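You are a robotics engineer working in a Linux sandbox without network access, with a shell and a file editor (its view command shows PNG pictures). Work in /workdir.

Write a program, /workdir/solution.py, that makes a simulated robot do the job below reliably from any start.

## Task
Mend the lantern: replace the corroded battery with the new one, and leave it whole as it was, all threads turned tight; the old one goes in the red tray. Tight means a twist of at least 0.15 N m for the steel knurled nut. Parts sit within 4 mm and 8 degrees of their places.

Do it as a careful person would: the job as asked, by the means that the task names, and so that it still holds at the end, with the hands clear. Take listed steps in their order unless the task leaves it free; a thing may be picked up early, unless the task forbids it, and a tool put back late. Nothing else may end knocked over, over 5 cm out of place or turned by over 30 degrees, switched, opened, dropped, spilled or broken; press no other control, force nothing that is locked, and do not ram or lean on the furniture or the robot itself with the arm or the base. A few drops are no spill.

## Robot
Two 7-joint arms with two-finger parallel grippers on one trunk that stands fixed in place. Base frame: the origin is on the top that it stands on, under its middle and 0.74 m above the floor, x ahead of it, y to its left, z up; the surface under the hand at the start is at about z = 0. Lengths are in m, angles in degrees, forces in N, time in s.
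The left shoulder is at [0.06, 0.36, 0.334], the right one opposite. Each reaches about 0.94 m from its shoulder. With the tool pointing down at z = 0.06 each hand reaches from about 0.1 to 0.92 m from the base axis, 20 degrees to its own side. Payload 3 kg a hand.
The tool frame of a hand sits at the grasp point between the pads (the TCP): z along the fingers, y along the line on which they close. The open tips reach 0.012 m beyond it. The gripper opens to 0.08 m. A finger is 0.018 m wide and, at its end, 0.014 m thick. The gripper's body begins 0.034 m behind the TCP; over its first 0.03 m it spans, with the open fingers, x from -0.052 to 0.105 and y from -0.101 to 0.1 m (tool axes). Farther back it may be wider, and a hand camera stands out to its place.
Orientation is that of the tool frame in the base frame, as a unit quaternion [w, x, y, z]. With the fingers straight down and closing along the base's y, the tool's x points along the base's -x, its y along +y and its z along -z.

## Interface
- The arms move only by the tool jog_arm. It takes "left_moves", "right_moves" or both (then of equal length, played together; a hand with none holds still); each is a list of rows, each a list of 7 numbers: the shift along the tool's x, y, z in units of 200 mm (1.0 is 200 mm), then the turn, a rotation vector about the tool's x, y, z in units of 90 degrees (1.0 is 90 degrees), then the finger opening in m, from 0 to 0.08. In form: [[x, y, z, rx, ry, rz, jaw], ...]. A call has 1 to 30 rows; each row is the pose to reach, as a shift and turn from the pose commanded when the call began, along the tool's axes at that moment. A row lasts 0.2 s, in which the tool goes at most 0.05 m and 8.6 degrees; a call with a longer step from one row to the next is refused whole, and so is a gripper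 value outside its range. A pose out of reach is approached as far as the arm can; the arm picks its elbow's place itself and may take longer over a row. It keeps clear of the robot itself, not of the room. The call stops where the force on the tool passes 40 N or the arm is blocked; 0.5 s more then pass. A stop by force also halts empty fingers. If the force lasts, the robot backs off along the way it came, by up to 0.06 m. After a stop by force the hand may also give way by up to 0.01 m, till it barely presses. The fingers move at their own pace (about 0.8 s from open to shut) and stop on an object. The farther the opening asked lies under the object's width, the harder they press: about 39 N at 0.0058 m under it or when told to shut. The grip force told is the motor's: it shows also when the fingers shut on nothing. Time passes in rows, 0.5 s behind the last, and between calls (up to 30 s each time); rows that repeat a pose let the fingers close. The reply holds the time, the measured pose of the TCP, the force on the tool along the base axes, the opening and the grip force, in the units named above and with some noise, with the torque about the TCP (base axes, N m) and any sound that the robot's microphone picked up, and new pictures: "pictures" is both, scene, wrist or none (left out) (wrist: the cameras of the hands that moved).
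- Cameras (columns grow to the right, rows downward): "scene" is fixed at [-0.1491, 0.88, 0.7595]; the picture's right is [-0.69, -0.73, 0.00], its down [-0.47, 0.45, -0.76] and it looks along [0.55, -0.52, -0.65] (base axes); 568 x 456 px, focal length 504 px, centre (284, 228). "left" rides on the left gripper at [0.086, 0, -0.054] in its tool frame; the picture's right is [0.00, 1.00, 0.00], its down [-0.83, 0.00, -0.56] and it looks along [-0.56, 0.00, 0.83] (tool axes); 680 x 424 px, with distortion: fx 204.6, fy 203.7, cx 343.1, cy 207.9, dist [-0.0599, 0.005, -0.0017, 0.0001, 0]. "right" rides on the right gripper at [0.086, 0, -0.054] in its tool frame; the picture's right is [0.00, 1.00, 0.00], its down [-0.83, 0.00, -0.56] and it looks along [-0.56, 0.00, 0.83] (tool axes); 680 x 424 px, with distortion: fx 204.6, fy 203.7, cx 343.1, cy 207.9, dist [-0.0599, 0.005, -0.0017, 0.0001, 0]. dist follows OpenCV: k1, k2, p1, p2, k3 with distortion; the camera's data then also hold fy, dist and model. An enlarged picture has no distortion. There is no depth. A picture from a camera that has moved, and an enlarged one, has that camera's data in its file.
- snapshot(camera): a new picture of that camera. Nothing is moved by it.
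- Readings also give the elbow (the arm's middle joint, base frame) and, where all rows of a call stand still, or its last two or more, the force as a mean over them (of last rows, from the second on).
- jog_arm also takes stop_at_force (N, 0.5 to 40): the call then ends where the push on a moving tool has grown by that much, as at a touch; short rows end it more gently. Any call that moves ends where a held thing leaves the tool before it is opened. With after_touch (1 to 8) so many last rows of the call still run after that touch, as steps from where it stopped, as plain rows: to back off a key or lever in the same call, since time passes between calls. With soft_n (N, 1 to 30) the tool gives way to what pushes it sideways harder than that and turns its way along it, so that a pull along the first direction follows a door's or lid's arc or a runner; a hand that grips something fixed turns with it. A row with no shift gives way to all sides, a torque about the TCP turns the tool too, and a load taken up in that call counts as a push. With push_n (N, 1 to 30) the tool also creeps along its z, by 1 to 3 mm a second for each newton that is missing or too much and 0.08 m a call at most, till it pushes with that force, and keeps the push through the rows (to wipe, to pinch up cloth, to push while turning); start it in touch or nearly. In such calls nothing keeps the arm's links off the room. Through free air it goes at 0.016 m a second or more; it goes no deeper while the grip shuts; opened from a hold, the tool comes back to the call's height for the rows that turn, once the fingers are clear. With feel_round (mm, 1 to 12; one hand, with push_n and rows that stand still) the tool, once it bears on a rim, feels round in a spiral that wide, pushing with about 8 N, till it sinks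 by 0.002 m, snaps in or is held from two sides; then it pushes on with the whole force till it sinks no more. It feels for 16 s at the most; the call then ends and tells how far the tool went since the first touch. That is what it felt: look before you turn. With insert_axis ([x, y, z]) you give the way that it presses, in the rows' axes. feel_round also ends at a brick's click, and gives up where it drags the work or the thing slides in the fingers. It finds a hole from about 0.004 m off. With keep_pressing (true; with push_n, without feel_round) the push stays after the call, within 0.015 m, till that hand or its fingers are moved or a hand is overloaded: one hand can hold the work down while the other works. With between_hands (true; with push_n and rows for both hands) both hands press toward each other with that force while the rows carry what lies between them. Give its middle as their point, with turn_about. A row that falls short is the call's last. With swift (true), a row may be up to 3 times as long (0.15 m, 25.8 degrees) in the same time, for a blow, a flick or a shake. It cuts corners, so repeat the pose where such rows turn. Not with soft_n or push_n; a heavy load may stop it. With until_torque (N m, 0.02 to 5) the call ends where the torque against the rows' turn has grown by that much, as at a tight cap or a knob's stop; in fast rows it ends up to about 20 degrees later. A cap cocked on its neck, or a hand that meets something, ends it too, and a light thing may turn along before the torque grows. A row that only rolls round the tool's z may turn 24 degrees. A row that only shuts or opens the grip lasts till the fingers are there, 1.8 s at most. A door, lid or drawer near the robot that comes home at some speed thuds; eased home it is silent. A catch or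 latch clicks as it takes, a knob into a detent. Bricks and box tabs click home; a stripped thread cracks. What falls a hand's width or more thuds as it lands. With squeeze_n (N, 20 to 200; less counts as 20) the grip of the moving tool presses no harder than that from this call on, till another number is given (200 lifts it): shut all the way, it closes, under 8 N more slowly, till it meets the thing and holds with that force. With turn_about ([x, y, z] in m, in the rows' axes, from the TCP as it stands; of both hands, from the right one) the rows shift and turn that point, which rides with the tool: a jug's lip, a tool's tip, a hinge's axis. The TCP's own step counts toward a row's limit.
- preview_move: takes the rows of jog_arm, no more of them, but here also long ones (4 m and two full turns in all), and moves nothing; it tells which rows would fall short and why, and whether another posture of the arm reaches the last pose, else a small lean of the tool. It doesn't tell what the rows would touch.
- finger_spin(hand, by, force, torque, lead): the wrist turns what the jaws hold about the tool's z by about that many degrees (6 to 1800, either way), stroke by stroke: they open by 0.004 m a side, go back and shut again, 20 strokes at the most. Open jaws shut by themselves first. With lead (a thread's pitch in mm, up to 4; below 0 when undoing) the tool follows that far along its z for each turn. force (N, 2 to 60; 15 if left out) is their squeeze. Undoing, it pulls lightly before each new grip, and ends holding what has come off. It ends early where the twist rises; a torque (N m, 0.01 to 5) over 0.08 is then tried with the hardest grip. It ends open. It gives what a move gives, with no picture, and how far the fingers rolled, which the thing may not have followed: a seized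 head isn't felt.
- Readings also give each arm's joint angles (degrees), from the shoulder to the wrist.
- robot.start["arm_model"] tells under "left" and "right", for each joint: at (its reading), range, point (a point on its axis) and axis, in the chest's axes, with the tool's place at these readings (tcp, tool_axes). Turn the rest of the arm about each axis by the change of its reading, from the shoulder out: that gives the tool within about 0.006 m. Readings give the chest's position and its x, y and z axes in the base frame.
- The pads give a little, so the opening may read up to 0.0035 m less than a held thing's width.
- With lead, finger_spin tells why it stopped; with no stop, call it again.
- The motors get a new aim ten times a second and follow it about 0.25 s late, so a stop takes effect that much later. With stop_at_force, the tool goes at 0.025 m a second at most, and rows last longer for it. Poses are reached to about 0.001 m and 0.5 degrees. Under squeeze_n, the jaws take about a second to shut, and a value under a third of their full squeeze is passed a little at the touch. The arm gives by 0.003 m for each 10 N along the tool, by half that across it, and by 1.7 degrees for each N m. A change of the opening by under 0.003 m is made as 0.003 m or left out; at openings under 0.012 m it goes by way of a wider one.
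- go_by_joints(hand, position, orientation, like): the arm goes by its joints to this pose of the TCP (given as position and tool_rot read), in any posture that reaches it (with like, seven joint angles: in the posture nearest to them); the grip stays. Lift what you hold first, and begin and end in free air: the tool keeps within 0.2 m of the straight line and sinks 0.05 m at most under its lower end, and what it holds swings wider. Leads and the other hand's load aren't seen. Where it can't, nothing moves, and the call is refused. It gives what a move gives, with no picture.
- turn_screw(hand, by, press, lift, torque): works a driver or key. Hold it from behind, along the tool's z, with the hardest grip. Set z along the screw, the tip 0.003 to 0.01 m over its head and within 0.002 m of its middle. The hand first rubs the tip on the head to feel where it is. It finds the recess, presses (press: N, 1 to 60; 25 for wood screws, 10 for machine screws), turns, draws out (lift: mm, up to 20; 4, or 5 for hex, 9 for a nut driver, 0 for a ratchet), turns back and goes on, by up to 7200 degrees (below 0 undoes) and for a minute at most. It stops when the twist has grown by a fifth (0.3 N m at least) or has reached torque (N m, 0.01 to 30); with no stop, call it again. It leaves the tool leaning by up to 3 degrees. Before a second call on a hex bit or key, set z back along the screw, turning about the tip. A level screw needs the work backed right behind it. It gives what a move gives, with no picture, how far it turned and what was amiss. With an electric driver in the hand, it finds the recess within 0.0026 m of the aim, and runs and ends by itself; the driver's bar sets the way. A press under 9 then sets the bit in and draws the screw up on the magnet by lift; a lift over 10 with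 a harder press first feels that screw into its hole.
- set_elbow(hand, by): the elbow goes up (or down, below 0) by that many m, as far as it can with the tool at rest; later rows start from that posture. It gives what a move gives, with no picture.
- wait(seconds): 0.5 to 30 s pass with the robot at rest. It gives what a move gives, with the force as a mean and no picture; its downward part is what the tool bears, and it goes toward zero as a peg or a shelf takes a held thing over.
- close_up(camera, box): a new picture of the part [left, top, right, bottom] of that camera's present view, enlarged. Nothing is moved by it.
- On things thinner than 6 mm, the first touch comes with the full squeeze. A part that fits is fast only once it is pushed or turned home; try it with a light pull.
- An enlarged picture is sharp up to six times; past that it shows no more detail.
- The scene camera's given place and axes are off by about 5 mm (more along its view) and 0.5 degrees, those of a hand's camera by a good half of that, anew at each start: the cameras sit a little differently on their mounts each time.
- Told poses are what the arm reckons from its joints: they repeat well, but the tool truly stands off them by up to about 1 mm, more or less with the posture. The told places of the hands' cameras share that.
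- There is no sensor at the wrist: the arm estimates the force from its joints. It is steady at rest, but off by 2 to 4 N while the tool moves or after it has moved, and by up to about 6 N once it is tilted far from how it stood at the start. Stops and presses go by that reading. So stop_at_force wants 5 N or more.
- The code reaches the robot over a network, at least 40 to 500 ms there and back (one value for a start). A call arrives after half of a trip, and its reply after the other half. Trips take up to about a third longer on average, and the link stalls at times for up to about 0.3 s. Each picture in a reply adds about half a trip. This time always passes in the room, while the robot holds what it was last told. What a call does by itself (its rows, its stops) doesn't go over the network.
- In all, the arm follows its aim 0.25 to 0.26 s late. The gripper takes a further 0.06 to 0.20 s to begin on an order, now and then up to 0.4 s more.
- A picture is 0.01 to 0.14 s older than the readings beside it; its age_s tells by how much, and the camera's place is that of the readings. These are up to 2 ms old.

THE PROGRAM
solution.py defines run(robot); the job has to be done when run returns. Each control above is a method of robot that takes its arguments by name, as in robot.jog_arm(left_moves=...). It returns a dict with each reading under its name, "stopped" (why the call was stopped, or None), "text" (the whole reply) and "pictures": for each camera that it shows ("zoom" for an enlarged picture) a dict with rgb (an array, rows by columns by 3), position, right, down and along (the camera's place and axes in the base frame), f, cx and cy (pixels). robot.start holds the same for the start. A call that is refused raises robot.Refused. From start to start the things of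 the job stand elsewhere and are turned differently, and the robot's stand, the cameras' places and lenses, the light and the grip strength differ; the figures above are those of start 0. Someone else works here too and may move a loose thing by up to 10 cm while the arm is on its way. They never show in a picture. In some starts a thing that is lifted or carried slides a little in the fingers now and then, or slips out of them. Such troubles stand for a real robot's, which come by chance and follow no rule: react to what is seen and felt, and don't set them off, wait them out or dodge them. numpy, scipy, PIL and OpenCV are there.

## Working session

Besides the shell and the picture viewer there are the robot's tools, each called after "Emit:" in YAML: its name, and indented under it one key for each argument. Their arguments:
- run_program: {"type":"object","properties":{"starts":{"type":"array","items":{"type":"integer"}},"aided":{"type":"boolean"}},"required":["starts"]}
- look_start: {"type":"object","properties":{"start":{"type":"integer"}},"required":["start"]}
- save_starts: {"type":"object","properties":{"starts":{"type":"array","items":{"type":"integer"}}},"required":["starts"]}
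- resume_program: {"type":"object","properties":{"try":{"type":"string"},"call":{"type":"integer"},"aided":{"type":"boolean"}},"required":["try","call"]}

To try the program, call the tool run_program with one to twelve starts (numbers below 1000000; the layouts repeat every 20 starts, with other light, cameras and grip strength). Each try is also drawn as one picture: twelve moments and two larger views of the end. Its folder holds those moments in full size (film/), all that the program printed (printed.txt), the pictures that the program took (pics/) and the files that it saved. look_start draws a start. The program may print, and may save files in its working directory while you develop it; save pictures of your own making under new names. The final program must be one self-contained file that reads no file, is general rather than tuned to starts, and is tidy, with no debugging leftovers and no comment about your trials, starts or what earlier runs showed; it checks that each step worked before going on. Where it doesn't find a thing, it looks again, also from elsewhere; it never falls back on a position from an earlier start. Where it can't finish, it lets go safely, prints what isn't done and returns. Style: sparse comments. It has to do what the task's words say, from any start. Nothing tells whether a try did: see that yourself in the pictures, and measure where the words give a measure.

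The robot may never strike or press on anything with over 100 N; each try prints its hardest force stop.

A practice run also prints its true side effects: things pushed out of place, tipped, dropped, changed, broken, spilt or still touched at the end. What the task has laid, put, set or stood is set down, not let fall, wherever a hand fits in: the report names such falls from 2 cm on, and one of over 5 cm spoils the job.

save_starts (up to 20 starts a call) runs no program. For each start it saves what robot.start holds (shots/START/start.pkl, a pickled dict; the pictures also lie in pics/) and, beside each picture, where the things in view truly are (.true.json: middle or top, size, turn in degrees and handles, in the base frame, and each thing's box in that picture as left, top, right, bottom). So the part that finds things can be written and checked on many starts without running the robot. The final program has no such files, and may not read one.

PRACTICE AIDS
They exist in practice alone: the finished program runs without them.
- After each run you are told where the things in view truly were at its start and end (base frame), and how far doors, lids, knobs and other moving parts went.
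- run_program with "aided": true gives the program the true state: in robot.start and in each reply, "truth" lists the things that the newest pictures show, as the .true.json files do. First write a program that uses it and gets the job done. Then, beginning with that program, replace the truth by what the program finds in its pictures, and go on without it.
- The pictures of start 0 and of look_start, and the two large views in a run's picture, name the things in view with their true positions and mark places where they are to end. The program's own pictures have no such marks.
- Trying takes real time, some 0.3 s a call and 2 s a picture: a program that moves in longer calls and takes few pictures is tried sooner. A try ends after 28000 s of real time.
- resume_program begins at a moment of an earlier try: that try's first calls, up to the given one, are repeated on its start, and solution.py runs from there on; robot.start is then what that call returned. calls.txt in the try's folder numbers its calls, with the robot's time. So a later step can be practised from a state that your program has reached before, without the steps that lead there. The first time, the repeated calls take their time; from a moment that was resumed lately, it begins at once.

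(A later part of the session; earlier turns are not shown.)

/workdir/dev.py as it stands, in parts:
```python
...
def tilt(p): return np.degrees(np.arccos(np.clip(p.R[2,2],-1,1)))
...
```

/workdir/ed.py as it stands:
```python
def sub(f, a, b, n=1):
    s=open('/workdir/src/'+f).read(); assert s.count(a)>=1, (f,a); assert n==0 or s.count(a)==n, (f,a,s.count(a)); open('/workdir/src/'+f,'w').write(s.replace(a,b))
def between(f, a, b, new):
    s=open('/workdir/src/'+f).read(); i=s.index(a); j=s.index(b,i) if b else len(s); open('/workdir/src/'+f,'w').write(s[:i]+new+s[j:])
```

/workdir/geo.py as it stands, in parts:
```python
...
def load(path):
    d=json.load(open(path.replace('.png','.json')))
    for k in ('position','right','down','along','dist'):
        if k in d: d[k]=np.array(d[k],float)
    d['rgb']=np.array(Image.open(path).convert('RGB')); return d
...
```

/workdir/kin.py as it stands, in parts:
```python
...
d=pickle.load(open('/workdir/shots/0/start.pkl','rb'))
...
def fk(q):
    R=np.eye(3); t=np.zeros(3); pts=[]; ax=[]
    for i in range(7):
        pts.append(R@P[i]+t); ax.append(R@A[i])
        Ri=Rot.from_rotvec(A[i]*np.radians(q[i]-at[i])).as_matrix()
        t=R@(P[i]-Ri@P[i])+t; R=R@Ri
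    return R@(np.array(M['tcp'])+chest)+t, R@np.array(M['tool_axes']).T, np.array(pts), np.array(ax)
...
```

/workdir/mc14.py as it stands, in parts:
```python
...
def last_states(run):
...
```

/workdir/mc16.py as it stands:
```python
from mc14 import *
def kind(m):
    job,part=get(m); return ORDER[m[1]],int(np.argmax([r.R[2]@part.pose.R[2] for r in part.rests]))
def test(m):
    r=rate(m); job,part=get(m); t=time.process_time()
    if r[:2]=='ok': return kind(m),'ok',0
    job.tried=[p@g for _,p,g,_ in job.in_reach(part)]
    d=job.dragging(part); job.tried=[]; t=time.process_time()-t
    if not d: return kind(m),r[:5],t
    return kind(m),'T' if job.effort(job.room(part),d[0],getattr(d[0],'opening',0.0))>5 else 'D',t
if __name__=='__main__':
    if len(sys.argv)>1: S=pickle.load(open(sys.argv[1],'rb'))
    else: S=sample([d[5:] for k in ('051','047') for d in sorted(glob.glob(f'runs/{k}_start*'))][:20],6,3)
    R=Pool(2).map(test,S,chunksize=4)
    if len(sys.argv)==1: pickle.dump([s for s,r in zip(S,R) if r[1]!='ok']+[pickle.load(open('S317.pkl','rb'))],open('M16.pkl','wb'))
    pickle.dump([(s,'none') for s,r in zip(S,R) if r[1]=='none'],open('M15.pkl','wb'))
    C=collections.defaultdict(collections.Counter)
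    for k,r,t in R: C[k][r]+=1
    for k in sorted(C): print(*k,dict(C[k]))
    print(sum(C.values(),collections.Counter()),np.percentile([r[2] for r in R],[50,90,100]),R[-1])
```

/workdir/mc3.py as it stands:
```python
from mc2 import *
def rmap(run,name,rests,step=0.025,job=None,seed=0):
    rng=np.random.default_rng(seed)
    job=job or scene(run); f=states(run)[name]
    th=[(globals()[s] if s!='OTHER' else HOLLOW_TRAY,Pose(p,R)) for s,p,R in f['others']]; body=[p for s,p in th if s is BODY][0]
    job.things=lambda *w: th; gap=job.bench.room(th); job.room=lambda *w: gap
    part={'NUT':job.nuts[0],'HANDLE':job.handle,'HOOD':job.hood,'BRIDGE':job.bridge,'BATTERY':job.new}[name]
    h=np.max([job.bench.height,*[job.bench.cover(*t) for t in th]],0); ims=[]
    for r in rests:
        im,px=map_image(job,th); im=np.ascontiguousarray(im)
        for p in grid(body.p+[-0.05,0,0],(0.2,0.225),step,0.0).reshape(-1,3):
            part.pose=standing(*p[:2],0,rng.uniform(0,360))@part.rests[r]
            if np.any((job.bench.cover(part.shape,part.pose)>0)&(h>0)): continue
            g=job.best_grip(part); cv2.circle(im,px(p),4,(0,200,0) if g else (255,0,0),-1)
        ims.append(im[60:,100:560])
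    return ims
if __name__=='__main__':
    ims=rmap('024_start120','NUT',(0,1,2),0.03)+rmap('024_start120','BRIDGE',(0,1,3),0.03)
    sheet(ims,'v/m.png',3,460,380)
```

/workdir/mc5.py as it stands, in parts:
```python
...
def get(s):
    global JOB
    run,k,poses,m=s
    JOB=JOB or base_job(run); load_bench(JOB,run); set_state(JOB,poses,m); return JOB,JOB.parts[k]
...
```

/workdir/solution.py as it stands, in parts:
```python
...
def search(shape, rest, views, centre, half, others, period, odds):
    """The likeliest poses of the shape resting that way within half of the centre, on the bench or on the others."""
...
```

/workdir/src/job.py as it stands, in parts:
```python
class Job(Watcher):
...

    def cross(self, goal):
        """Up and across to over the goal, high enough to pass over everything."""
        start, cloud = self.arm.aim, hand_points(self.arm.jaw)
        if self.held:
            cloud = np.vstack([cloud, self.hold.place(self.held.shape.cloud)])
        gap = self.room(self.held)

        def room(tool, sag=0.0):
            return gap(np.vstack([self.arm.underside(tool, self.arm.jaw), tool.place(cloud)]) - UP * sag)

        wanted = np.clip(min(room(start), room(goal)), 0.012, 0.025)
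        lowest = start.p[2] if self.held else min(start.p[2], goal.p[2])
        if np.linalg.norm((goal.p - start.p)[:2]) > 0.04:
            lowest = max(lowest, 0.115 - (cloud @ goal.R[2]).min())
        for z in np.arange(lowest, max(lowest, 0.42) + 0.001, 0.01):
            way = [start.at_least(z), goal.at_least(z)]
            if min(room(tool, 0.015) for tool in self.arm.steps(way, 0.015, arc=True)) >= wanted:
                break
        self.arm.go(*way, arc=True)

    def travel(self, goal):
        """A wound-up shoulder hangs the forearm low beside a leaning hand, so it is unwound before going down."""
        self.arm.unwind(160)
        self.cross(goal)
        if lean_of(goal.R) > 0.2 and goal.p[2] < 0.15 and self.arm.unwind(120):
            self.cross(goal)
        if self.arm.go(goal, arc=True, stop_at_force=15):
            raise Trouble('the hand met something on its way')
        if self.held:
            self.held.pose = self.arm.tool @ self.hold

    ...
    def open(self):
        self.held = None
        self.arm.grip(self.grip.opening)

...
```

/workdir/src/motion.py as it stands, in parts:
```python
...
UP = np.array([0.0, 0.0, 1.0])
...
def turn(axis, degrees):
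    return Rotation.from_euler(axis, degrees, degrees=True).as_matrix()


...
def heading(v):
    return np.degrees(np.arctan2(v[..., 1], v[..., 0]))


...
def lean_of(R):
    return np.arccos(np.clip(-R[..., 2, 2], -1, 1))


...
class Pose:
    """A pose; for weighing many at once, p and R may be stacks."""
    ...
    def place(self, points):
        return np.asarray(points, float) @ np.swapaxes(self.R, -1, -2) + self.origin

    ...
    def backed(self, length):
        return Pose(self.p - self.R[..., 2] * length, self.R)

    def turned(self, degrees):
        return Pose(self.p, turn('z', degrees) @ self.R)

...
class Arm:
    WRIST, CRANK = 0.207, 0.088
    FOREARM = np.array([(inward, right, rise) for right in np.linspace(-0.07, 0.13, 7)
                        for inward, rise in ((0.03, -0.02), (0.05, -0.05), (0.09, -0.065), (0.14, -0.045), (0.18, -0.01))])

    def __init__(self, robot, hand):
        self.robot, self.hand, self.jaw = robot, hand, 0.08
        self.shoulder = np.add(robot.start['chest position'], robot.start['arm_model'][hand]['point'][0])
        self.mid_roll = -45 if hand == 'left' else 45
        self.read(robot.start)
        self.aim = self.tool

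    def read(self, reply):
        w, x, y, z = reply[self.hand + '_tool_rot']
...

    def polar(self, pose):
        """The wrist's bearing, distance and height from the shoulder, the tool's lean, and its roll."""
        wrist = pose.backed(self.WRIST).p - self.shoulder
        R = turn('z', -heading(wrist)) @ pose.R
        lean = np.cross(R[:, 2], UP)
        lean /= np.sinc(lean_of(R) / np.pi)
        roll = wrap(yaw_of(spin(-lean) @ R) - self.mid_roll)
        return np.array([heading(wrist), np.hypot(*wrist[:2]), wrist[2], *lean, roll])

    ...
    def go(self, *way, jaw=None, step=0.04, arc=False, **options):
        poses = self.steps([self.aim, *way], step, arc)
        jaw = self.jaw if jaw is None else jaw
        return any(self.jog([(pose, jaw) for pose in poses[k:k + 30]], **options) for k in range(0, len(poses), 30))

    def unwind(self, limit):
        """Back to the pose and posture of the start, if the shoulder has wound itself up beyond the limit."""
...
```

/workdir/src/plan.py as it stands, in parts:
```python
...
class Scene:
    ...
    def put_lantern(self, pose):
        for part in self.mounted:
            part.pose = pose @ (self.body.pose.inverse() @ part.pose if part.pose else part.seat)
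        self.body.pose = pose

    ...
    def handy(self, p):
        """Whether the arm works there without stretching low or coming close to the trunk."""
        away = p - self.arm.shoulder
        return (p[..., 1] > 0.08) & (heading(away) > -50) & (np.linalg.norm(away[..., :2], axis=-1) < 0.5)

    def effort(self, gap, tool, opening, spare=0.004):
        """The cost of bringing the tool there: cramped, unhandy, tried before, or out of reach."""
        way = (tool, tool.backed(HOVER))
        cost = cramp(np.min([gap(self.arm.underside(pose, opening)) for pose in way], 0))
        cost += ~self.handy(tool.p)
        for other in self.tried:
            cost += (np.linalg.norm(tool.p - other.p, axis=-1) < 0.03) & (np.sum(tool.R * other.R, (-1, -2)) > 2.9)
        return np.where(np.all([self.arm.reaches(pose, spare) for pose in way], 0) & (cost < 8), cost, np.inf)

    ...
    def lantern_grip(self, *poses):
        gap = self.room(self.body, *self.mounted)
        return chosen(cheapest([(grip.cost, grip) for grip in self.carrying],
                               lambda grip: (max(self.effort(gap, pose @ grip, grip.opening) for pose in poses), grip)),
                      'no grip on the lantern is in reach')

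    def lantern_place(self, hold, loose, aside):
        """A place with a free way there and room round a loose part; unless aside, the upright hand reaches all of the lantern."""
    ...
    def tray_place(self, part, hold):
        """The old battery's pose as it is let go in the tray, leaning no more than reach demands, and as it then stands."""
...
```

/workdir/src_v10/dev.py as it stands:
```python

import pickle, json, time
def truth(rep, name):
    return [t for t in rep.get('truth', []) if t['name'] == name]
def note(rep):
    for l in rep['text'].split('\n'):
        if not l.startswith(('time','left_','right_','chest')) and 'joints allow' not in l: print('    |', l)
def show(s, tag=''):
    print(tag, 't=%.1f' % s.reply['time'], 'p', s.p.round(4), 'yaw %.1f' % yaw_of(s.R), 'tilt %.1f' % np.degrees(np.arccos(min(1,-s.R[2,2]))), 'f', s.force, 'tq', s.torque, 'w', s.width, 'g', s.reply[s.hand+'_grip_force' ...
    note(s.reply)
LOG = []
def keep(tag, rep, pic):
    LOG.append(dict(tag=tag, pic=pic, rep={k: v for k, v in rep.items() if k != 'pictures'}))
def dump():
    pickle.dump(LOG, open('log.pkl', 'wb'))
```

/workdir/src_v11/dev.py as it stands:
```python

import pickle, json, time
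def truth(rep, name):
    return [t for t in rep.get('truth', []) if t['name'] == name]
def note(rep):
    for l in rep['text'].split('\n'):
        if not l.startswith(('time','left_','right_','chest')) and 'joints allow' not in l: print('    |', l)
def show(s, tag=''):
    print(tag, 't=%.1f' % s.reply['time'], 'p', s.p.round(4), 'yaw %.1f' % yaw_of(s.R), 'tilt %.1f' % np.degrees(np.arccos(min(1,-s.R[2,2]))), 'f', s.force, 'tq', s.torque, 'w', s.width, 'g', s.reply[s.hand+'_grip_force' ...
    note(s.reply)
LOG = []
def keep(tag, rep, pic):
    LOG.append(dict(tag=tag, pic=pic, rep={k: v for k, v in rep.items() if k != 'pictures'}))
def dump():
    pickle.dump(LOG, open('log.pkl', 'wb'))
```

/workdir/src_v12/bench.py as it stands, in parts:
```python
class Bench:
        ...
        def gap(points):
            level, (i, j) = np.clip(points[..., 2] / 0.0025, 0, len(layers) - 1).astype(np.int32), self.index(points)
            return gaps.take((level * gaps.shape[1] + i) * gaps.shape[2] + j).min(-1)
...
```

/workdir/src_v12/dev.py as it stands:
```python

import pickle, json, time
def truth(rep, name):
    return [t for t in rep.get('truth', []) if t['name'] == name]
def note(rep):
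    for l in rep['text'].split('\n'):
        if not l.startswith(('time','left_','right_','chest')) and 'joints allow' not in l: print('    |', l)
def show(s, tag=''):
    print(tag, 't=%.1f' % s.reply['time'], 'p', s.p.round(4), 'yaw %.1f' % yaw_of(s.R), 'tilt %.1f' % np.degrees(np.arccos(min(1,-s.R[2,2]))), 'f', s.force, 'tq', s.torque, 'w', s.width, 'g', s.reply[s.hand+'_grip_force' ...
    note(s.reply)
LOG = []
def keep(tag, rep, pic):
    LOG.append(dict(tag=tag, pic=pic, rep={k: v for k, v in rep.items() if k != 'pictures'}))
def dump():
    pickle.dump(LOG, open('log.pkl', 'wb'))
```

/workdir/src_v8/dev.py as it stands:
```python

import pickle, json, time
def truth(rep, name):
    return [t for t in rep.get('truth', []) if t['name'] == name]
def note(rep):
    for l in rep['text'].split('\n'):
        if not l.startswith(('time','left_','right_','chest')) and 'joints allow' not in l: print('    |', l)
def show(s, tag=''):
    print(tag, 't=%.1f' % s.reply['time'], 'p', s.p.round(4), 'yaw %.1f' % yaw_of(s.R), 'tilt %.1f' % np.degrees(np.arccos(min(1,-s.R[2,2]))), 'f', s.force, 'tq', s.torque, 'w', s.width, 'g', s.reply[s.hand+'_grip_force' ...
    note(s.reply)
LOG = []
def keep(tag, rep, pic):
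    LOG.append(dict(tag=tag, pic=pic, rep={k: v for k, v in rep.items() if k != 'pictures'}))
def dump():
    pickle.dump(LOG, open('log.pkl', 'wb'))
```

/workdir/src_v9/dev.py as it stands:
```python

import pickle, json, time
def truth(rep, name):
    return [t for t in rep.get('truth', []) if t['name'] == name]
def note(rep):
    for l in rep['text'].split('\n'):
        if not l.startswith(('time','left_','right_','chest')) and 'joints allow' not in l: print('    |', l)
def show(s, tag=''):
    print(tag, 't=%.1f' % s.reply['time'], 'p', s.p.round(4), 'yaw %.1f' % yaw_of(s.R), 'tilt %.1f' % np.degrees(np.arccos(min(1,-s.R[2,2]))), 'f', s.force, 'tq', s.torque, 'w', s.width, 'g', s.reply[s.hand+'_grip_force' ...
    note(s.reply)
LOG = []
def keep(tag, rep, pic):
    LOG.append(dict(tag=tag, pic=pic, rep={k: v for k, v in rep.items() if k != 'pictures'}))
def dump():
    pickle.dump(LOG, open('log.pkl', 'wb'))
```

```bash
cd /workdir && cp src_v12/motion.py src/motion.py && python3 - <<'E'
from ed import *
sub('job.py','''    def cross(self, goal):
        """Up and across to over the goal, high enough to pass over everything."""
        start, cloud''','''    def travel(self, goal):
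        """Up, across and down to the goal, high enough to pass over everything."""
        self.arm.unwind(160)
        start, cloud''')
between('job.py','''

    def travel(self, goal):
        """A wound''','''
        if self.arm.go(goal, arc=True, stop_at_force=15):''','')
E
diff src/job.py src_v12/job.py | head -8; ./build.sh; grep -n "def hand_points" -A14 src/*.py | cut -c1-190
cat > t58.py <<'E'
import re,glob,numpy as np,pickle
from kin import fk
import solution as S
rows=[]
sh=np.array([0.06,0.36,0.334])
for f in sorted(glob.glob('runs/0[345]*_start*/trace.txt')):
    run=f.split('/')[1]
    if int(run[:3])<36: continue
    prev=None
    for l in open(f):
        m=re.search(r'#(\d+) t\d+ (\w+) .*?\[([-\d.e]+), ([-\d.e]+), ([-\d.e]+)\] yaw ([-\d.]+) tilt ([-\d.]+).* q \[\s*(-?\d+)\s+(-?\d+)\s+(-?\d+)\]',l)
        if m:
            g=m.groups(); v=list(map(float,g[2:])); p=np.array(v[:3])
            if g[1]=='jog12' and "'stop_at_force': 7" in l and prev is not None and np.linalg.norm(prev-p)>0.03:
                b=(prev-p)/np.linalg.norm(prev-p)
                e=fk([*v[5:8],90,0,90,0])[2][3]
                rows.append((run,int(g[0]),p,b,e,'leant' in l))
            prev=p
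pickle.dump(rows,open('R58.pkl','wb'))
out=[]
for run,c,p,b,e,le in rows:
    W=p+0.207*b
    def U(t): d=t-W; d=d-b*(d@b); return d/np.linalg.norm(d)
    u,u0=U(e),U(sh)
    sw=np.degrees(np.arctan2(np.cross(u0,u)@b,u0@u))
    out.append((S.heading(p-sh),np.degrees(np.arccos(b[2])),sw,p[2],np.hypot(*(p-sh)[:2]),(W+0.088*u+0.13*np.cross(b,u))[2]-W[2],(W+0.088*u0+0.13*np.cross(b,u0))[2]-W[2]))
out=np.array(out); print(len(out))
for name,sel in (('upright low',(out[:,1]<8)&(out[:,3]<0.06)),('upright high',(out[:,1]<8)&(out[:,3]>=0.06)),('lean low',(out[:,1]>=8)&(out[:,3]<0.15)),('lean high',(out[:,1]>=8)&(out[:,3]>=0.15))):
    print(name)
    for lo in range(-60,100,20):
        o=out[sel&(out[:,0]>=lo)&(out[:,0]<lo+20)]
        if len(o): print('  bearing',lo,len(o),'swivel',np.percentile(o[:,2],[0,10,50,90,100]).round(),'drop',np.percentile(o[:,5],[0,10,50]).round(3),'vs model',np.percentile(o[:,5]-o[:,6],[0,10,50]).round(3))
E
python3 t58.py
```

```text
269,272c269,273
<     def draw_out(self, part, tug, shift):
<         self.arm.jaw, self.goal = tug.opening, tug
<         self.travel(tug.backed(HOVER))
<         if self.arm.go(tug.backed(0 if tug.opening else 0.008), step=0.004, stop_at_force=7):
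---
>     def draw_out(self, part, tool, shift):
>         self.arm.jaw, self.goal = 0.0, tool
1742 solution.py
src/parts.py:70:def hand_points(opening):
src/parts.py-71-    """The hand's underside in the tool frame."""
src/parts.py-72-    return HAND + np.multiply.outer(opening, OPENS)
src/parts.py-73-
src/parts.py-74-
src/parts.py-75-def strain(tool, opening):
src/parts.py-76-    """The cost of a leaning hand; without bound where it would meet the bench."""
src/parts.py-77-    lean, lowest = lean_of(tool.R), tool.place(hand_points(opening))[..., 2].min(-1)
src/parts.py-78-    return np.where((lean < 1.1) & (lowest > 0.002), 0.3 * lean ** 2 + 2 * lean ** 4, np.inf)
src/parts.py-79-
src/parts.py-80-
src/parts.py-81-def between_fingers(shape, tool):
src/parts.py-82-    """How far the shape reaches up between the fingers, and how wide it is there."""
src/parts.py-83-    across, aside, deep = np.moveaxis(tool.local(shape.cloud), -1, 0)
src/parts.py-84-    return -deep.min(-1), 2 * np.max(np.abs(aside) * (np.abs(across) < 0.014) * (deep < 0.016), -1)
1402
upright low
  bearing -60 2 swivel [-20. -13.  15.  42.  49.] drop [-0.001 -0.     0.001] vs model [-0.     0.     0.001]
  bearing -40 189 swivel [-30. -21.  -0.  46.  49.] drop [-0.004 -0.002  0.   ] vs model [-0.002 -0.001  0.   ]
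  bearing -20 5 swivel [-1. 11. 37. 44. 45.] drop [0.001 0.001 0.001] vs model [-0.001 -0.001  0.   ]
  bearing 0 3 swivel [-14. -13.  -6.  34.  43.] drop [-0.003 -0.003 -0.002] vs model [-0.001 -0.001 -0.   ]
  bearing 20 111 swivel [-48. -19.  -5.  37.  46.] drop [-0.005 -0.002 -0.   ] vs model [-0.002 -0.     0.   ]
  bearing 40 95 swivel [-38. -18.  -4.  35.  47.] drop [-0.004 -0.002  0.   ] vs model [-0.001 -0.    -0.   ]
  bearing 60 47 swivel [-27. -21.  -7.  31.  49.] drop [-0.004 -0.002 -0.   ] vs model [-0.001 -0.     0.   ]
  bearing 80 7 swivel [1. 2. 6. 8. 8.] drop [-0.002 -0.002 -0.001] vs model [-0. -0.  0.]
upright high
  bearing -60 3 swivel [-9. -7. -1.  1.  2.] drop [-0.001 -0.001 -0.001] vs model [-0. -0. -0.]
  bearing -40 31 swivel [-34.  -8.   4.  27.  35.] drop [-0.004 -0.002 -0.001] vs model [-0.002 -0.     0.   ]
  bearing -20 11 swivel [ 3.  3.  5.  7. 15.] drop [-0.004 -0.004 -0.001] vs model [-0.002 -0.     0.   ]
  bearing 0 491 swivel [-8. -0.  3. 12. 41.] drop [-0.005 -0.002 -0.   ] vs model [-0.002 -0.     0.   ]
  bearing 20 77 swivel [-12.  -9.   0.  12.  42.] drop [-0.003 -0.002 -0.   ] vs model [-0.001 -0.     0.   ]
  bearing 40 13 swivel [-9. -4.  0.  4.  4.] drop [-0.003 -0.002 -0.001] vs model [-0. -0.  0.]
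  bearing 60 1 swivel [9. 9. 9. 9. 9.] drop [0.001 0.001 0.001] vs model [0. 0. 0.]
  bearing 80 1 swivel [-5. -5. -5. -5. -5.] drop [-0.002 -0.002 -0.002] vs model [0. 0. 0.]
lean low
  bearing -60 13 swivel [-9. -5.  7. 12. 17.] drop [0.001 0.003 0.033] vs model [-0.029 -0.014 -0.006]
  bearing -40 64 swivel [-15.  -6.   8.  35.  43.] drop [-0.093 -0.022  0.026] vs model [-0.058 -0.031 -0.005]
  bearing -20 21 swivel [-15.   1.   7.  24.  38.] drop [-0.054 -0.013  0.017] vs model [-0.021 -0.014 -0.002]
  bearing 0 1 swivel [7. 7. 7. 7. 7.] drop [0.026 0.026 0.026] vs model [-0.001 -0.001 -0.001]
  bearing 20 11 swivel [-27. -19.  -0.  31.  34.] drop [-0.026 -0.026  0.027] vs model [-0.02  -0.007  0.001]
  bearing 40 7 swivel [-43. -31. -20.  33.  41.] drop [-0.046 -0.039 -0.019] vs model [-0.     0.002  0.009]
  bearing 60 3 swivel [-42. -34.   0.   9.  11.] drop [0.022 0.023 0.024] vs model [-0.     0.001  0.003]
  bearing 80 4 swivel [-20. -19. -11.  28.  42.] drop [-0.077 -0.057  0.05 ] vs model [-0.032 -0.025 -0.009]
lean high
  bearing -20 8 swivel [1. 1. 2. 5. 6.] drop [0.017 0.017 0.021] vs model [-0.008 -0.007 -0.003]
  bearing 0 157 swivel [-15.  -8.   2.  12.  40.] drop [-0.051 -0.005  0.022] vs model [-0.051 -0.013 -0.002]
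  bearing 20 26 swivel [-14. -13.  -3.   8.  30.] drop [-0.047  0.009  0.039] vs model [-0.038 -0.009  0.005]
```

```bash
cd /workdir && python3 - <<'E'
from ed import *
sub('motion.py','''(0.14, -0.045), (0.18, -0.01))])
''','''(0.14, -0.045), (0.18, -0.01))])
    SWEEP = np.array([turn('z', swivel) @ (0.09, right, 0) for swivel in (-45, 0, 45) for right in np.linspace(-0.07, 0.13, 5)])
''')
sub('motion.py','''    def polar(self, pose):''','''    def sweep(self, tool):
        """Points under the forearm's end, which tilts with a leaning hand and swings with the elbow."""
        wrist, back = tool.backed(self.WRIST).p, -tool.R[..., 2]
        right = np.cross(back, self.shoulder - wrist)
        right /= np.linalg.norm(right, axis=-1, keepdims=True)
        return Pose(wrist - UP * 0.065, np.stack(np.broadcast_arrays(np.cross(right, back), right, back), -1)).place(self.SWEEP)

    def polar(self, pose):''')
sub('plan.py','''        cost += ~self.handy(tool.p)
''','''        cost += ~self.handy(tool.p)
        cost += (lean_of(tool.R) > 0.1) & (gap(self.arm.sweep(tool)) < 0.03)
''')
E
./build.sh; wc -l mc14.py mc15.py mc16.py; cut -c1-220 mc15.py | head -70; ls -t t5*.py | head; cut -c1-200 t55.py | head -40
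```

```text
1751 solution.py
  35 mc14.py
  18 mc15.py
  20 mc16.py
  73 total
from mc14 import *
def test(a):
    m,r0=a; r=rate(m); job,part=get(m); t=time.process_time()
    if r[:2]=='ok': return r,'-',0
    job.tried=[p@g for _,p,g,_ in job.in_reach(part)]
    d=job.dragging(part); job.tried=[]
    if not d: return r,'no' if d==() else 'skip',time.process_time()-t
    tool,shift=d
    t=time.process_time()-t; e=float(job.effort(job.room(part),tool,0.0))
    P=list(m[2]); P[m[1]]=(P[m[1]][0]+shift.p,P[m[1]][1])
    return r,('T' if e>5 else 'D')+rate((m[0],m[1],P,m[3])),t
if __name__=='__main__':
    O=[a for a in pickle.load(open(sys.argv[1],'rb')) if a[1]!='ok']
    R=Pool(2).map(test,O,chunksize=2); pickle.dump([(a[0],'none') for a,r in zip(O,R) if r[:2]==('none','no')],open('M15.pkl','wb'))
    C=collections.defaultdict(collections.Counter)
    for (m,_),r in zip(O,R): C[ORDER[m[1]],r[0]][r[1]]+=1
    for k in sorted(C): print(*k,dict(C[k]))
    print(np.percentile([r[2] for r in R],[50,90,100]))
t58.py
t57.py
t55.py
t54.py
t53.py
t52.py
t51.py
t50.py
t5.py
from dev import *
def replay(run,ex):
    run='runs/'+run; job=Job(FakeRobot(int(run.split('start')[1]))); it=iter(snaps(run)[:5]+ex)
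    def look_from(tool,*things):
        v=View(loadpic(pic_path(run,next(it))),job.lens); v.hidden_by=[(hand_shape(0.08),v.told@job.eye.inverse())]; return v
    job.look_from=look_from; job.survey(); return job
if __name__=='__main__':
    job=replay('052_start317',[179,181,183]); job.put_lantern(standing(0.363,0.45,0,-75)); h=job.handle
    job.mounted=[job.new,job.bridge,job.hood]; job.new.pose=job.old.pose; job.old.pose=standing(0.247,0.626,0.004,-75)
    job.nuts[0].pose=standing(0.46,0.609); job.nuts[1].pose=standing(0.389,0.649)
    print(job.examine(h,standing(0.417,0.18,0,107)),h.pose.p,h.pose.yaw,tilt(h.pose))
    pickle.dump(job.bench.height,open('runs/052_start317/height.pkl','wb'))
    pickle.dump(('052_start317',4,[(p.pose.p,p.pose.R) for p in job.parts],tuple(job.parts.index(p) for p in job.mounted)),open('S317.pkl','wb'))
    b=job.bench; np.set_printoptions(linewidth=200); i,j=b.index(h.middle)
    H=(b.height*100+0.7).astype(int); c=b.cover(h.shape,h.pose)>0
    for a in range(i+16,i-10,-2): print(' '.join(('#%d'%H[a,k] if c[a,k] else '%2d'%H[a,k] if H[a,k] else ' .') for k in range(j+28,j-28,-2)))
    print(job.in_reach(h),job.dragging(h))
```

```bash
cd /workdir && cut -c1-240 mc14.py; cut -c1-200 dev.py | head -40; cut -c1-240 mc16.py
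```

```text
from mc5 import *
import collections
def last_states(run):
    F=pickle.load(open(f'runs/{run}/fits.pkl','rb')); out={}
    for f in F:
        if f['by']!='sight' or len(f['others'])!=8: continue
        names=[o[0] for o in f['others']]
        ks=[k for k in range(2,8) if ORDER[k]==f['shape'] and ORDER[:k]+ORDER[k+1:]==names]
        if not ks: continue
        k=ks[-1]; poses=[(p,R) for _,p,R in f['others']]; P=Pose(*f['out']); P=standing(*P.p[:2],0,P.yaw); poses.insert(k,(P.p,P.R))
        m=tuple(i for i in range(1,8) if np.linalg.norm((poses[i][0]-poses[0][0])[:2])<0.05)
        out[k,m]=(run,k,poses,m)
    return list(out.values())
def moved(s,n=12):
    job,part=get(s); rng=np.random.default_rng(int(s[0][-3:])*10+s[1]); keep=part.pose; out=[]
    h=ndimage.maximum_filter(np.max([job.bench.height,*[job.bench.cover(*t) for t in job.things(part)]],0),3)
    for _ in range(200):
        part.pose=standing(*(keep.p+turn('z',rng.uniform(0,360))[:,0]*rng.uniform(0.05,0.1))[:2],0,keep.yaw+rng.normal(0,5))
        if np.any(h[job.bench.cover(part.shape,part.pose)>0]>0): continue
        out.append((s[0],s[1],[(p.pose.p,p.pose.R) for p in job.parts],s[3]))
        if len(out)==n: break
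    return out
def rate(s):
    job,part=get(s); job.tried=[]; O=job.in_reach(part)
    if not O: return 'none'
    e=float(job.effort(job.room(part),O[0][1]@O[0][2],O[0][2].opening))
    return ('tight' if e>5 else 'ok')+('K' if O[0][3] is None else '')
def both(s): return [(m,rate(m)) for m in moved(s,8)]
if __name__=='__main__':
    R=[d[5:] for k in ('046','047') for d in sorted(glob.glob(f'runs/{k}_start*'))]
    S=[s for r in R for s in last_states(r)]
    O=[x for o in Pool(2).map(both,S,chunksize=2) for x in o]; pickle.dump(O,open('M14.pkl','wb'))
    C=collections.defaultdict(collections.Counter)
    for m,r in O: C[ORDER[m[1]]][r]+=1
    for k in C: print(k,dict(C[k]))
import json, pickle, glob, sys, time
for f in ('motion','camera','shape','parts','bench','plan','look','job'): exec(open(f'/workdir/src/{f}.py').read())
from PIL import Image
np.set_printoptions(precision=4,suppress=True,linewidth=200)
def loadpic(path):
    d=json.load(open(path.replace('.png','.json'))); d['rgb']=np.array(Image.open(path).convert('RGB')); return d
def draw(view, items, others=(), scale=1, crop=None, spacing=3):
    im=cv2.resize(view.rgb.astype(np.uint8),None,fx=scale,fy=scale,interpolation=cv2.INTER_CUBIC)
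    allp=[]
    for shape,pose in items:
        P,_,_=shape.outline(pose,view,spacing,[*others,*[i for i in items if i[0] is not shape or i[1] is not pose]])
        uv=(view.project(P)+0.5)*scale-0.5; allp.append(uv)
        for u,v in uv: cv2.circle(im,(int(round(u*8)),int(round(v*8))),4,(0,255,255),-1,cv2.LINE_AA,3)
    if crop:
        a=np.vstack(allp)
        if len(a):
            lo=np.maximum(a.min(0)-crop,0).astype(int); hi=(a.max(0)+crop).astype(int); im=im[lo[1]:hi[1],lo[0]:hi[0]]
    return im
def sheet(ims,out,cols=3,w=600,h=420,labels=None):
    M=np.zeros((h*((len(ims)+cols-1)//cols),w*cols,3),np.uint8)
    for k,im in enumerate(ims):
        s=min(w/im.shape[1],h/im.shape[0]); im=cv2.resize(im,(int(im.shape[1]*s),int(im.shape[0]*s)),interpolation=cv2.INTER_AREA if s<1 else cv2.INTER_CUBIC).copy()
        if labels: cv2.putText(im,str(labels[k]),(3,14),0,0.45,(255,255,0),1,cv2.LINE_AA)
        M[k//cols*h:k//cols*h+im.shape[0],k%cols*w:k%cols*w+im.shape[1]]=im
    Image.fromarray(M).save(out)
def onto(shape,P):
    d=shape.b-shape.a; t=np.clip(np.einsum('pek,ek->pe',P[:,None]-shape.a,d)/np.sum(d*d,1),0,1)
    Q=shape.a+t[...,None]*d; k=np.argmin(np.sum((Q-P[:,None])**2,2),1); return Q[np.arange(len(P)),k]
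def dimfit(make,dims,free,groups,calibrate=True,stages=(0.002,0.002,0.001,0.001,0.0005,0.0005,0,0),sig=3.0):
    """groups: [pose,views,doubt,others]"""
    dims=dict(dims); nd=len(free); mounts=[]
    for g in groups:
        if not any(g[1][0].lens.mount is m for m in mounts): mounts.append(g[1][0].lens.mount)
    for reach in stages:
        S=make(**dims); Sd=[make(**{**dims,k:dims[k]+0.05}) for k in free]
        prior=np.concatenate([np.full(nd,sig)]+[MOUNT if calibrate else np.full(6,1e-9)]*len(mounts)+[g[2] for g in groups]); n=len(prior)
        H=np.eye(n); gr=np.zeros(n); st=[]
        for gi,(pose,views,doubt,others) in enumerate(groups):
            mi=[i for i,m in enumerate(mounts) if m is views[0].lens.mount][0]
            for v in views:
from mc14 import *
def kind(m):
    job,part=get(m); return ORDER[m[1]],int(np.argmax([r.R[2]@part.pose.R[2] for r in part.rests]))
def test(m):
    r=rate(m); job,part=get(m); t=time.process_time()
    if r[:2]=='ok': return kind(m),'ok',0
    job.tried=[p@g for _,p,g,_ in job.in_reach(part)]
    d=job.dragging(part); job.tried=[]; t=time.process_time()-t
    if not d: return kind(m),r[:5],t
    return kind(m),'T' if job.effort(job.room(part),d[0],getattr(d[0],'opening',0.0))>5 else 'D',t
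if __name__=='__main__':
    if len(sys.argv)>1: S=pickle.load(open(sys.argv[1],'rb'))
    else: S=sample([d[5:] for k in ('051','047') for d in sorted(glob.glob(f'runs/{k}_start*'))][:20],6,3)
    R=Pool(2).map(test,S,chunksize=4)
    if len(sys.argv)==1: pickle.dump([s for s,r in zip(S,R) if r[1]!='ok']+[pickle.load(open('S317.pkl','rb'))],open('M16.pkl','wb'))
    pickle.dump([(s,'none') for s,r in zip(S,R) if r[1]=='none'],open('M15.pkl','wb'))
    C=collections.defaultdict(collections.Counter)
    for k,r,t in R: C[k][r]+=1
    for k in sorted(C): print(*k,dict(C[k]))
    print(sum(C.values(),collections.Counter()),np.percentile([r[2] for r in R],[50,90,100]),R[-1])
```

```bash
cd /workdir && grep -n "def get" -A14 mc5.py mc4.py mc3.py mc2.py mc.py | cut -c1-220 | head -30; cat > mc18.py <<'E'
from mc14 import *
real=Arm.sweep
def off(self,tool): return real(self,tool)+UP*9
def plan(job,home,new):
    job.mounted=[job.old,job.bridge,job.hood,job.handle,*job.nuts]
    job.body.pose=home
    for p in job.mounted: p.pose=home@p.seat
    job.new.pose=new; job.tried=[]
    g=job.lantern_grip(home); P=job.lantern_place(g,job.new,False); job.put_lantern(P)
    T=job.tray_place(job.old,job.old.grip)[0]
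    job.new.pose=job.old.pose; job.old.pose=T; job.mounted[0]=job.new
    try: g2=round(np.degrees(lean_of(job.lantern_grip(P.turned(-28),home).R)))
    except Trouble: g2=None
    return (round(np.degrees(lean_of(g.R))),*(P.p[:2]*1000).round().astype(int).tolist(),round(P.yaw),g2,round(tilt(T)),round(T.yaw))
def test(run):
    F=pickle.load(open(f'runs/{run}/fits.pkl','rb'))
    home=Pose(*next(f for f in F if f['shape']=='WHOLE')['out'])
    s=last_states(run)[0]; out=[]
    for f in (off,real):
        Arm.sweep=f; job,_=get(s); t=time.process_time(); out.append(plan(job,home,job.new.pose)); out.append(round(time.process_time()-t,1))
    return run,int(run[-3:])%20,out
if __name__=='__main__':
    R=[d[5:] for k in ('046','047','051') for d in sorted(glob.glob(f'runs/{k}_start*'))]
    for r,l,o in Pool(2).map(test,R): print(r,l,o[0],o[1],'same' if o[0]==o[2] else o[2],o[3])
E
time python3 mc18.py
```

```text
mc5.py:41:def get(s):
mc5.py-42-    global JOB
mc5.py-43-    run,k,poses,m=s
mc5.py-44-    JOB=JOB or base_job(run); load_bench(JOB,run); set_state(JOB,poses,m); return JOB,JOB.parts[k]
mc5.py-45-def chain(s):
mc5.py-46-    job,part=get(s); log=[]
mc5.py-47-    for n in range(8):
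mc5.py-48-        t=time.process_time()
mc5.py-49-        try: g,place=job.next_grip(part)
mc5.py-50-        except Trouble: return ('park%d' if job.in_reach(part) else 'reach%d')%n,log
mc5.py-51-        t=time.process_time()-t
mc5.py-52-        if g is part.grip: return 'ok%d'%n,log
mc5.py-53-        if place:
mc5.py-54-            rel,rest=place; log.append(('re',rel.apart(rest)[1],np.degrees(lean_of((rel@g).R)),rest.p,t,float(job.effort(job.room(part),part.pose@g,g.opening)))); part.pose=rest
mc5.py-55-        else:Traceback (most recent call last):
  File "/workdir/mc18.py", line 24, in <module>
    for r,l,o in Pool(2).map(test,R): print(r,l,o[0],o[1],'same' if o[0]==o[2] else o[2],o[3])
        ^^^^^
TypeError: cannot unpack non-iterable NoneType object

real	0m0.379s
user	0m0.531s
sys	0m0.051s
```

```bash
cd /workdir && grep -n "Pool" dev.py mc5.py mc.py mc2.py mc3.py mc4.py | head -4 | cut -c1-200; python3 -c "
from mc18 import *
print(test('051_start300'))" 2>&1 | tail -8
```

```text
mc5.py:3:from multiprocessing import Pool
mc5.py:67:    t=time.time(); R=Pool(2).map(chain,S); pickle.dump(R,open('R5b.pkl','wb')); table(S,R); print(time.time()-t,'max cpu',max(l[4] for r in R for l in r[1]))
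Traceback (most recent call last):
  File "<string>", line 3, in <module>
    print(test('051_start300'))
          ~~~~^^^^^^^^^^^^^^^^
  File "/workdir/mc18.py", line 17, in test
    home=Pose(*next(f for f in F if f['shape']=='WHOLE')['out'])
               ~~~~^^^^^^^^^^^^^^^^^^^^^^^^^^^^^^^^^^^^^
StopIteration
```

```bash
cd /workdir && python3 -c "
import pickle
F=pickle.load(open('runs/051_start300/fits.pkl','rb'))
for f in F[:14]: print(f['call'],f['by'],f['shape'],f['out'][0].round(3))"
```

```text
11 survey OTHER [0.308 0.405 0.   ]
14 fit_lantern LIDDED [0.308 0.405 0.   ]
24 fit_lantern LIDDED [0.37  0.425 0.   ]
27 fit_lantern LIDDED [0.37  0.425 0.   ]
36 calibrate OTHER [0.37  0.425 0.   ]
39 fit_lantern LIDDED [0.369 0.425 0.   ]
39 see NUT [0.359 0.466 0.131]
45 fit_lantern LIDDED [0.37  0.425 0.   ]
47 fit_lantern LIDDED [0.37  0.426 0.   ]
49 fit_lantern LIDDED [0.37  0.426 0.   ]
51 fit_lantern LIDDED [0.37  0.426 0.   ]
53 fit_lantern LIDDED [0.37  0.426 0.   ]
58 fit_lantern LIDDED [0.371 0.425 0.   ]
61 fit_lantern LIDDED [0.371 0.425 0.   ]
```

```bash
cd /workdir && sed -i "s/home=Pose(\*next.*/home=Pose(*F[1]['out'])/" mc18.py && time python3 mc18.py
```

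```text
046_start260 0 (25, 368, 425, -76, 25, 0, -75) 0.2 same 0.2
046_start261 1 (30, 354, 514, -83, 30, 0, -90) 0.4 same 0.3
046_start262 2 (30, 364, 444, -69, 30, 6, -75) 0.4 same 0.4
046_start263 3 (25, 370, 413, -82, 25, 6, -75) 0.3 same 0.3
046_start264 4 (25, 372, 404, -79, 25, 0, -75) 0.2 same 0.2
046_start265 5 (30, 372, 405, -85, 30, 0, -90) 0.3 same 0.3
046_start266 6 (25, 363, 451, -78, 25, 2, -75) 0.3 same 0.3
046_start267 7 (25, 378, 414, -94, 25, 0, -90) 0.3 same 0.2
046_start268 8 (25, 379, 406, -79, 25, 2, -75) 0.3 same 0.4
046_start269 9 (25, 327, 182, -117, 25, 6, -120) 0.3 same 0.3
046_start270 10 (25, 382, 397, -79, 25, 0, -75) 0.2 same 0.2
046_start271 11 (25, 369, 423, -81, 25, 0, -75) 0.3 same 0.3
047_start272 12 (25, 381, 408, -99, 25, 0, -105) 0.1 same 0.2
047_start273 13 (25, 369, 422, -82, 25, 6, -75) 0.5 same 0.5
047_start274 14 (25, 376, 410, -89, 25, 10, -90) 0.5 same 0.5
047_start275 15 (30, 381, 417, -63, 30, 0, -60) 0.3 same 0.3
047_start276 16 (25, 377, 410, -89, 25, 0, -90) 0.2 same 0.2
047_start277 17 (30, 373, 412, -88, 30, 0, -90) 0.4 same 0.3
047_start278 18 (30, 328, 182, -111, 30, 2, -135) 0.3 same 0.2
047_start279 19 (30, 389, 402, -84, 30, 0, -90) 0.2 same 0.2
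047_start281 1 (30, 343, 514, -63, 30, 0, -60) 0.3 same 0.3
047_start284 4 (25, 372, 405, -79, 25, 0, -75) 0.3 same 0.2
047_start288 8 (25, 369, 426, -79, 25, 2, -75) 0.5 same 0.5
047_start290 10 (25, 372, 399, -79, 25, 0, -75) 0.2 same 0.2
051_start300 0 (25, 368, 425, -76, 25, 0, -75) 0.2 same 0.2
051_start301 1 (30, 343, 513, -63, 30, 0, -60) 0.4 same 0.3
051_start302 2 (30, 364, 444, -69, 30, 6, -75) 0.4 same 0.4
051_start303 3 (25, 371, 414, -82, 25, 6, -75) 0.2 same 0.2
051_start304 4 (25, 372, 406, -78, 25, 0, -75) 0.3 same 0.2
051_start305 5 (30, 371, 414, -86, 30, 0, -90) 0.3 same 0.3
051_start306 6 (25, 365, 441, -78, 25, 2, -75) 0.4 same 0.3
051_start307 7 (25, 377, 414, -95, 25, 0, -90) 0.2 same 0.2
051_start308 8 (25, 369, 427, -79, 25, 2, -75) 0.6 same 0.6
051_start309 9 (25, 377, 400, -87, 25, 6, -90) 0.4 same 0.4
051_start310 10 (25, 373, 398, -79, 25, 0, -75) 0.2 same 0.2
051_start311 11 (25, 370, 422, -81, 25, 0, -75) 0.3 same 0.3
real	0m12.949s
user	0m20.946s
sys	0m2.232s
```

```bash
cd /workdir && ./build.sh trace.py x14.py
```

```text
1879 solution.py
```

Emit:
resume_program:
  try: "052_start317"
  call: 303

```text
start 317: the program ran to its end; ended at 1219 s after 283 calls; force stops 0; side effects: none; picture: runs/058_start317/film.png
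truly, at the start (base frame, m): orange lantern middle [0.241, 0.414, 0.074], turned -98.0 degrees; new battery middle [0.216, 0.307, 0.053], turned -78.0 degrees; lantern hood middle [0.264, 0.411, 0.101], turned -98.0 degrees; lantern handle middle [0.264, 0.411, 0.147], turned -98.0 degrees; steel knurled nut middle [0.27, 0.454, 0.138], turned -98.0 degrees; steel knurled nut middle [0.258, 0.369, 0.138], turned -98.0 degrees; scrap tray top [0.247, 0.627, 0.004], turned -61.0 degrees; leaflet middle [0.582, -0.12, 0.133], turned -90.0 degrees; long valve cover middle [0.398, 0.03, 0.007], turned -90.0 degrees; leaflet middle [0.567, 0.328, 0.133], turned -96.0 degrees; red tray middle [0.247, 0.627, 0.015], turned -61.0 degrees; red bolt carton middle [0.408, 0.284, 0.01], turned -98.0 degrees; rubber valve cap middle [0.283, 0.048, 0.006], turned -90.0 degrees; rubber valve cap middle [0.283, 0.094, 0.006], turned -90.0 degrees; refilled battery middle [0.298, -0.12, 0.058], turned -90.0 degrees; rubber valve cap middle [0.283, 0.002, 0.006], turned -90.0 degrees
truly, at the end (base frame, m): orange lantern middle [0.241, 0.414, 0.074], turned -98.0 degrees; lantern hood middle [0.263, 0.411, 0.101], turned -98.0 degrees; lantern handle middle [0.263, 0.411, 0.147], turned -98.0 degrees; steel knurled nut middle [0.27, 0.454, 0.138], turned 97.0 degrees; steel knurled nut middle [0.257, 0.369, 0.138], turned -64.0 degrees; corroded battery middle [0.247, 0.626, 0.057], turned -75.0 degrees; scrap tray top [0.247, 0.627, 0.004], turned -61.0 degrees; red bolt carton middle [0.408, 0.283, 0.01], turned -98.0 degrees; leaflet middle [0.567, 0.328, 0.133], turned -96.0 degrees; plate pack middle [0.371, -0.416, 0.06], turned -90.0 degrees; plate pack middle [0.371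, -0.478, 0.06], turned -90.0 degrees; plate pack middle [0.265, -0.416, 0.06], turned -90.0 degrees; plate pack middle [0.265, -0.478, 0.06], turned -90.0 degrees; red tray middle [0.247, 0.627, 0.015], turned -61.0 degrees; drying board middle [0.318, -0.478, 0.01], turned -90.0 degrees
truly, parts that move: flat brown box right front ear turns from 90 (shut) to 0 (open) degrees: -0 at the start, -0 to -0 on the way, -0 at the end; flat brown box inner wall turns from 90 (shut) to 0 (open) degrees: 0 at the start, 0 to 0 on the way, 0 at the end; flat brown box wall top turns from 90 (shut) to 0 (open) degrees: -0 at the start, -0 to -0 on the way, -0 at the end; flat brown box front wall turns from 90 (shut) to 0 (open) degrees: -0 at the start, -0 to -0 on the way, -0 at the end; flat brown box right side turns from 90 (shut) to 0 (open) degrees: -0 at the start, -0 to -0 on the way, -0 at the end; flat brown box left front ear turns from 90 (shut) to 0 (open) degrees: -0 at the start, -0 to -0 on the way, -0 at the end
!! #8 the arm fell short
!! #18 stopped in row 4 (left hand): the held thing left the tool; 
!! #61 the handle is not where it was
t=1219 calls=283
```

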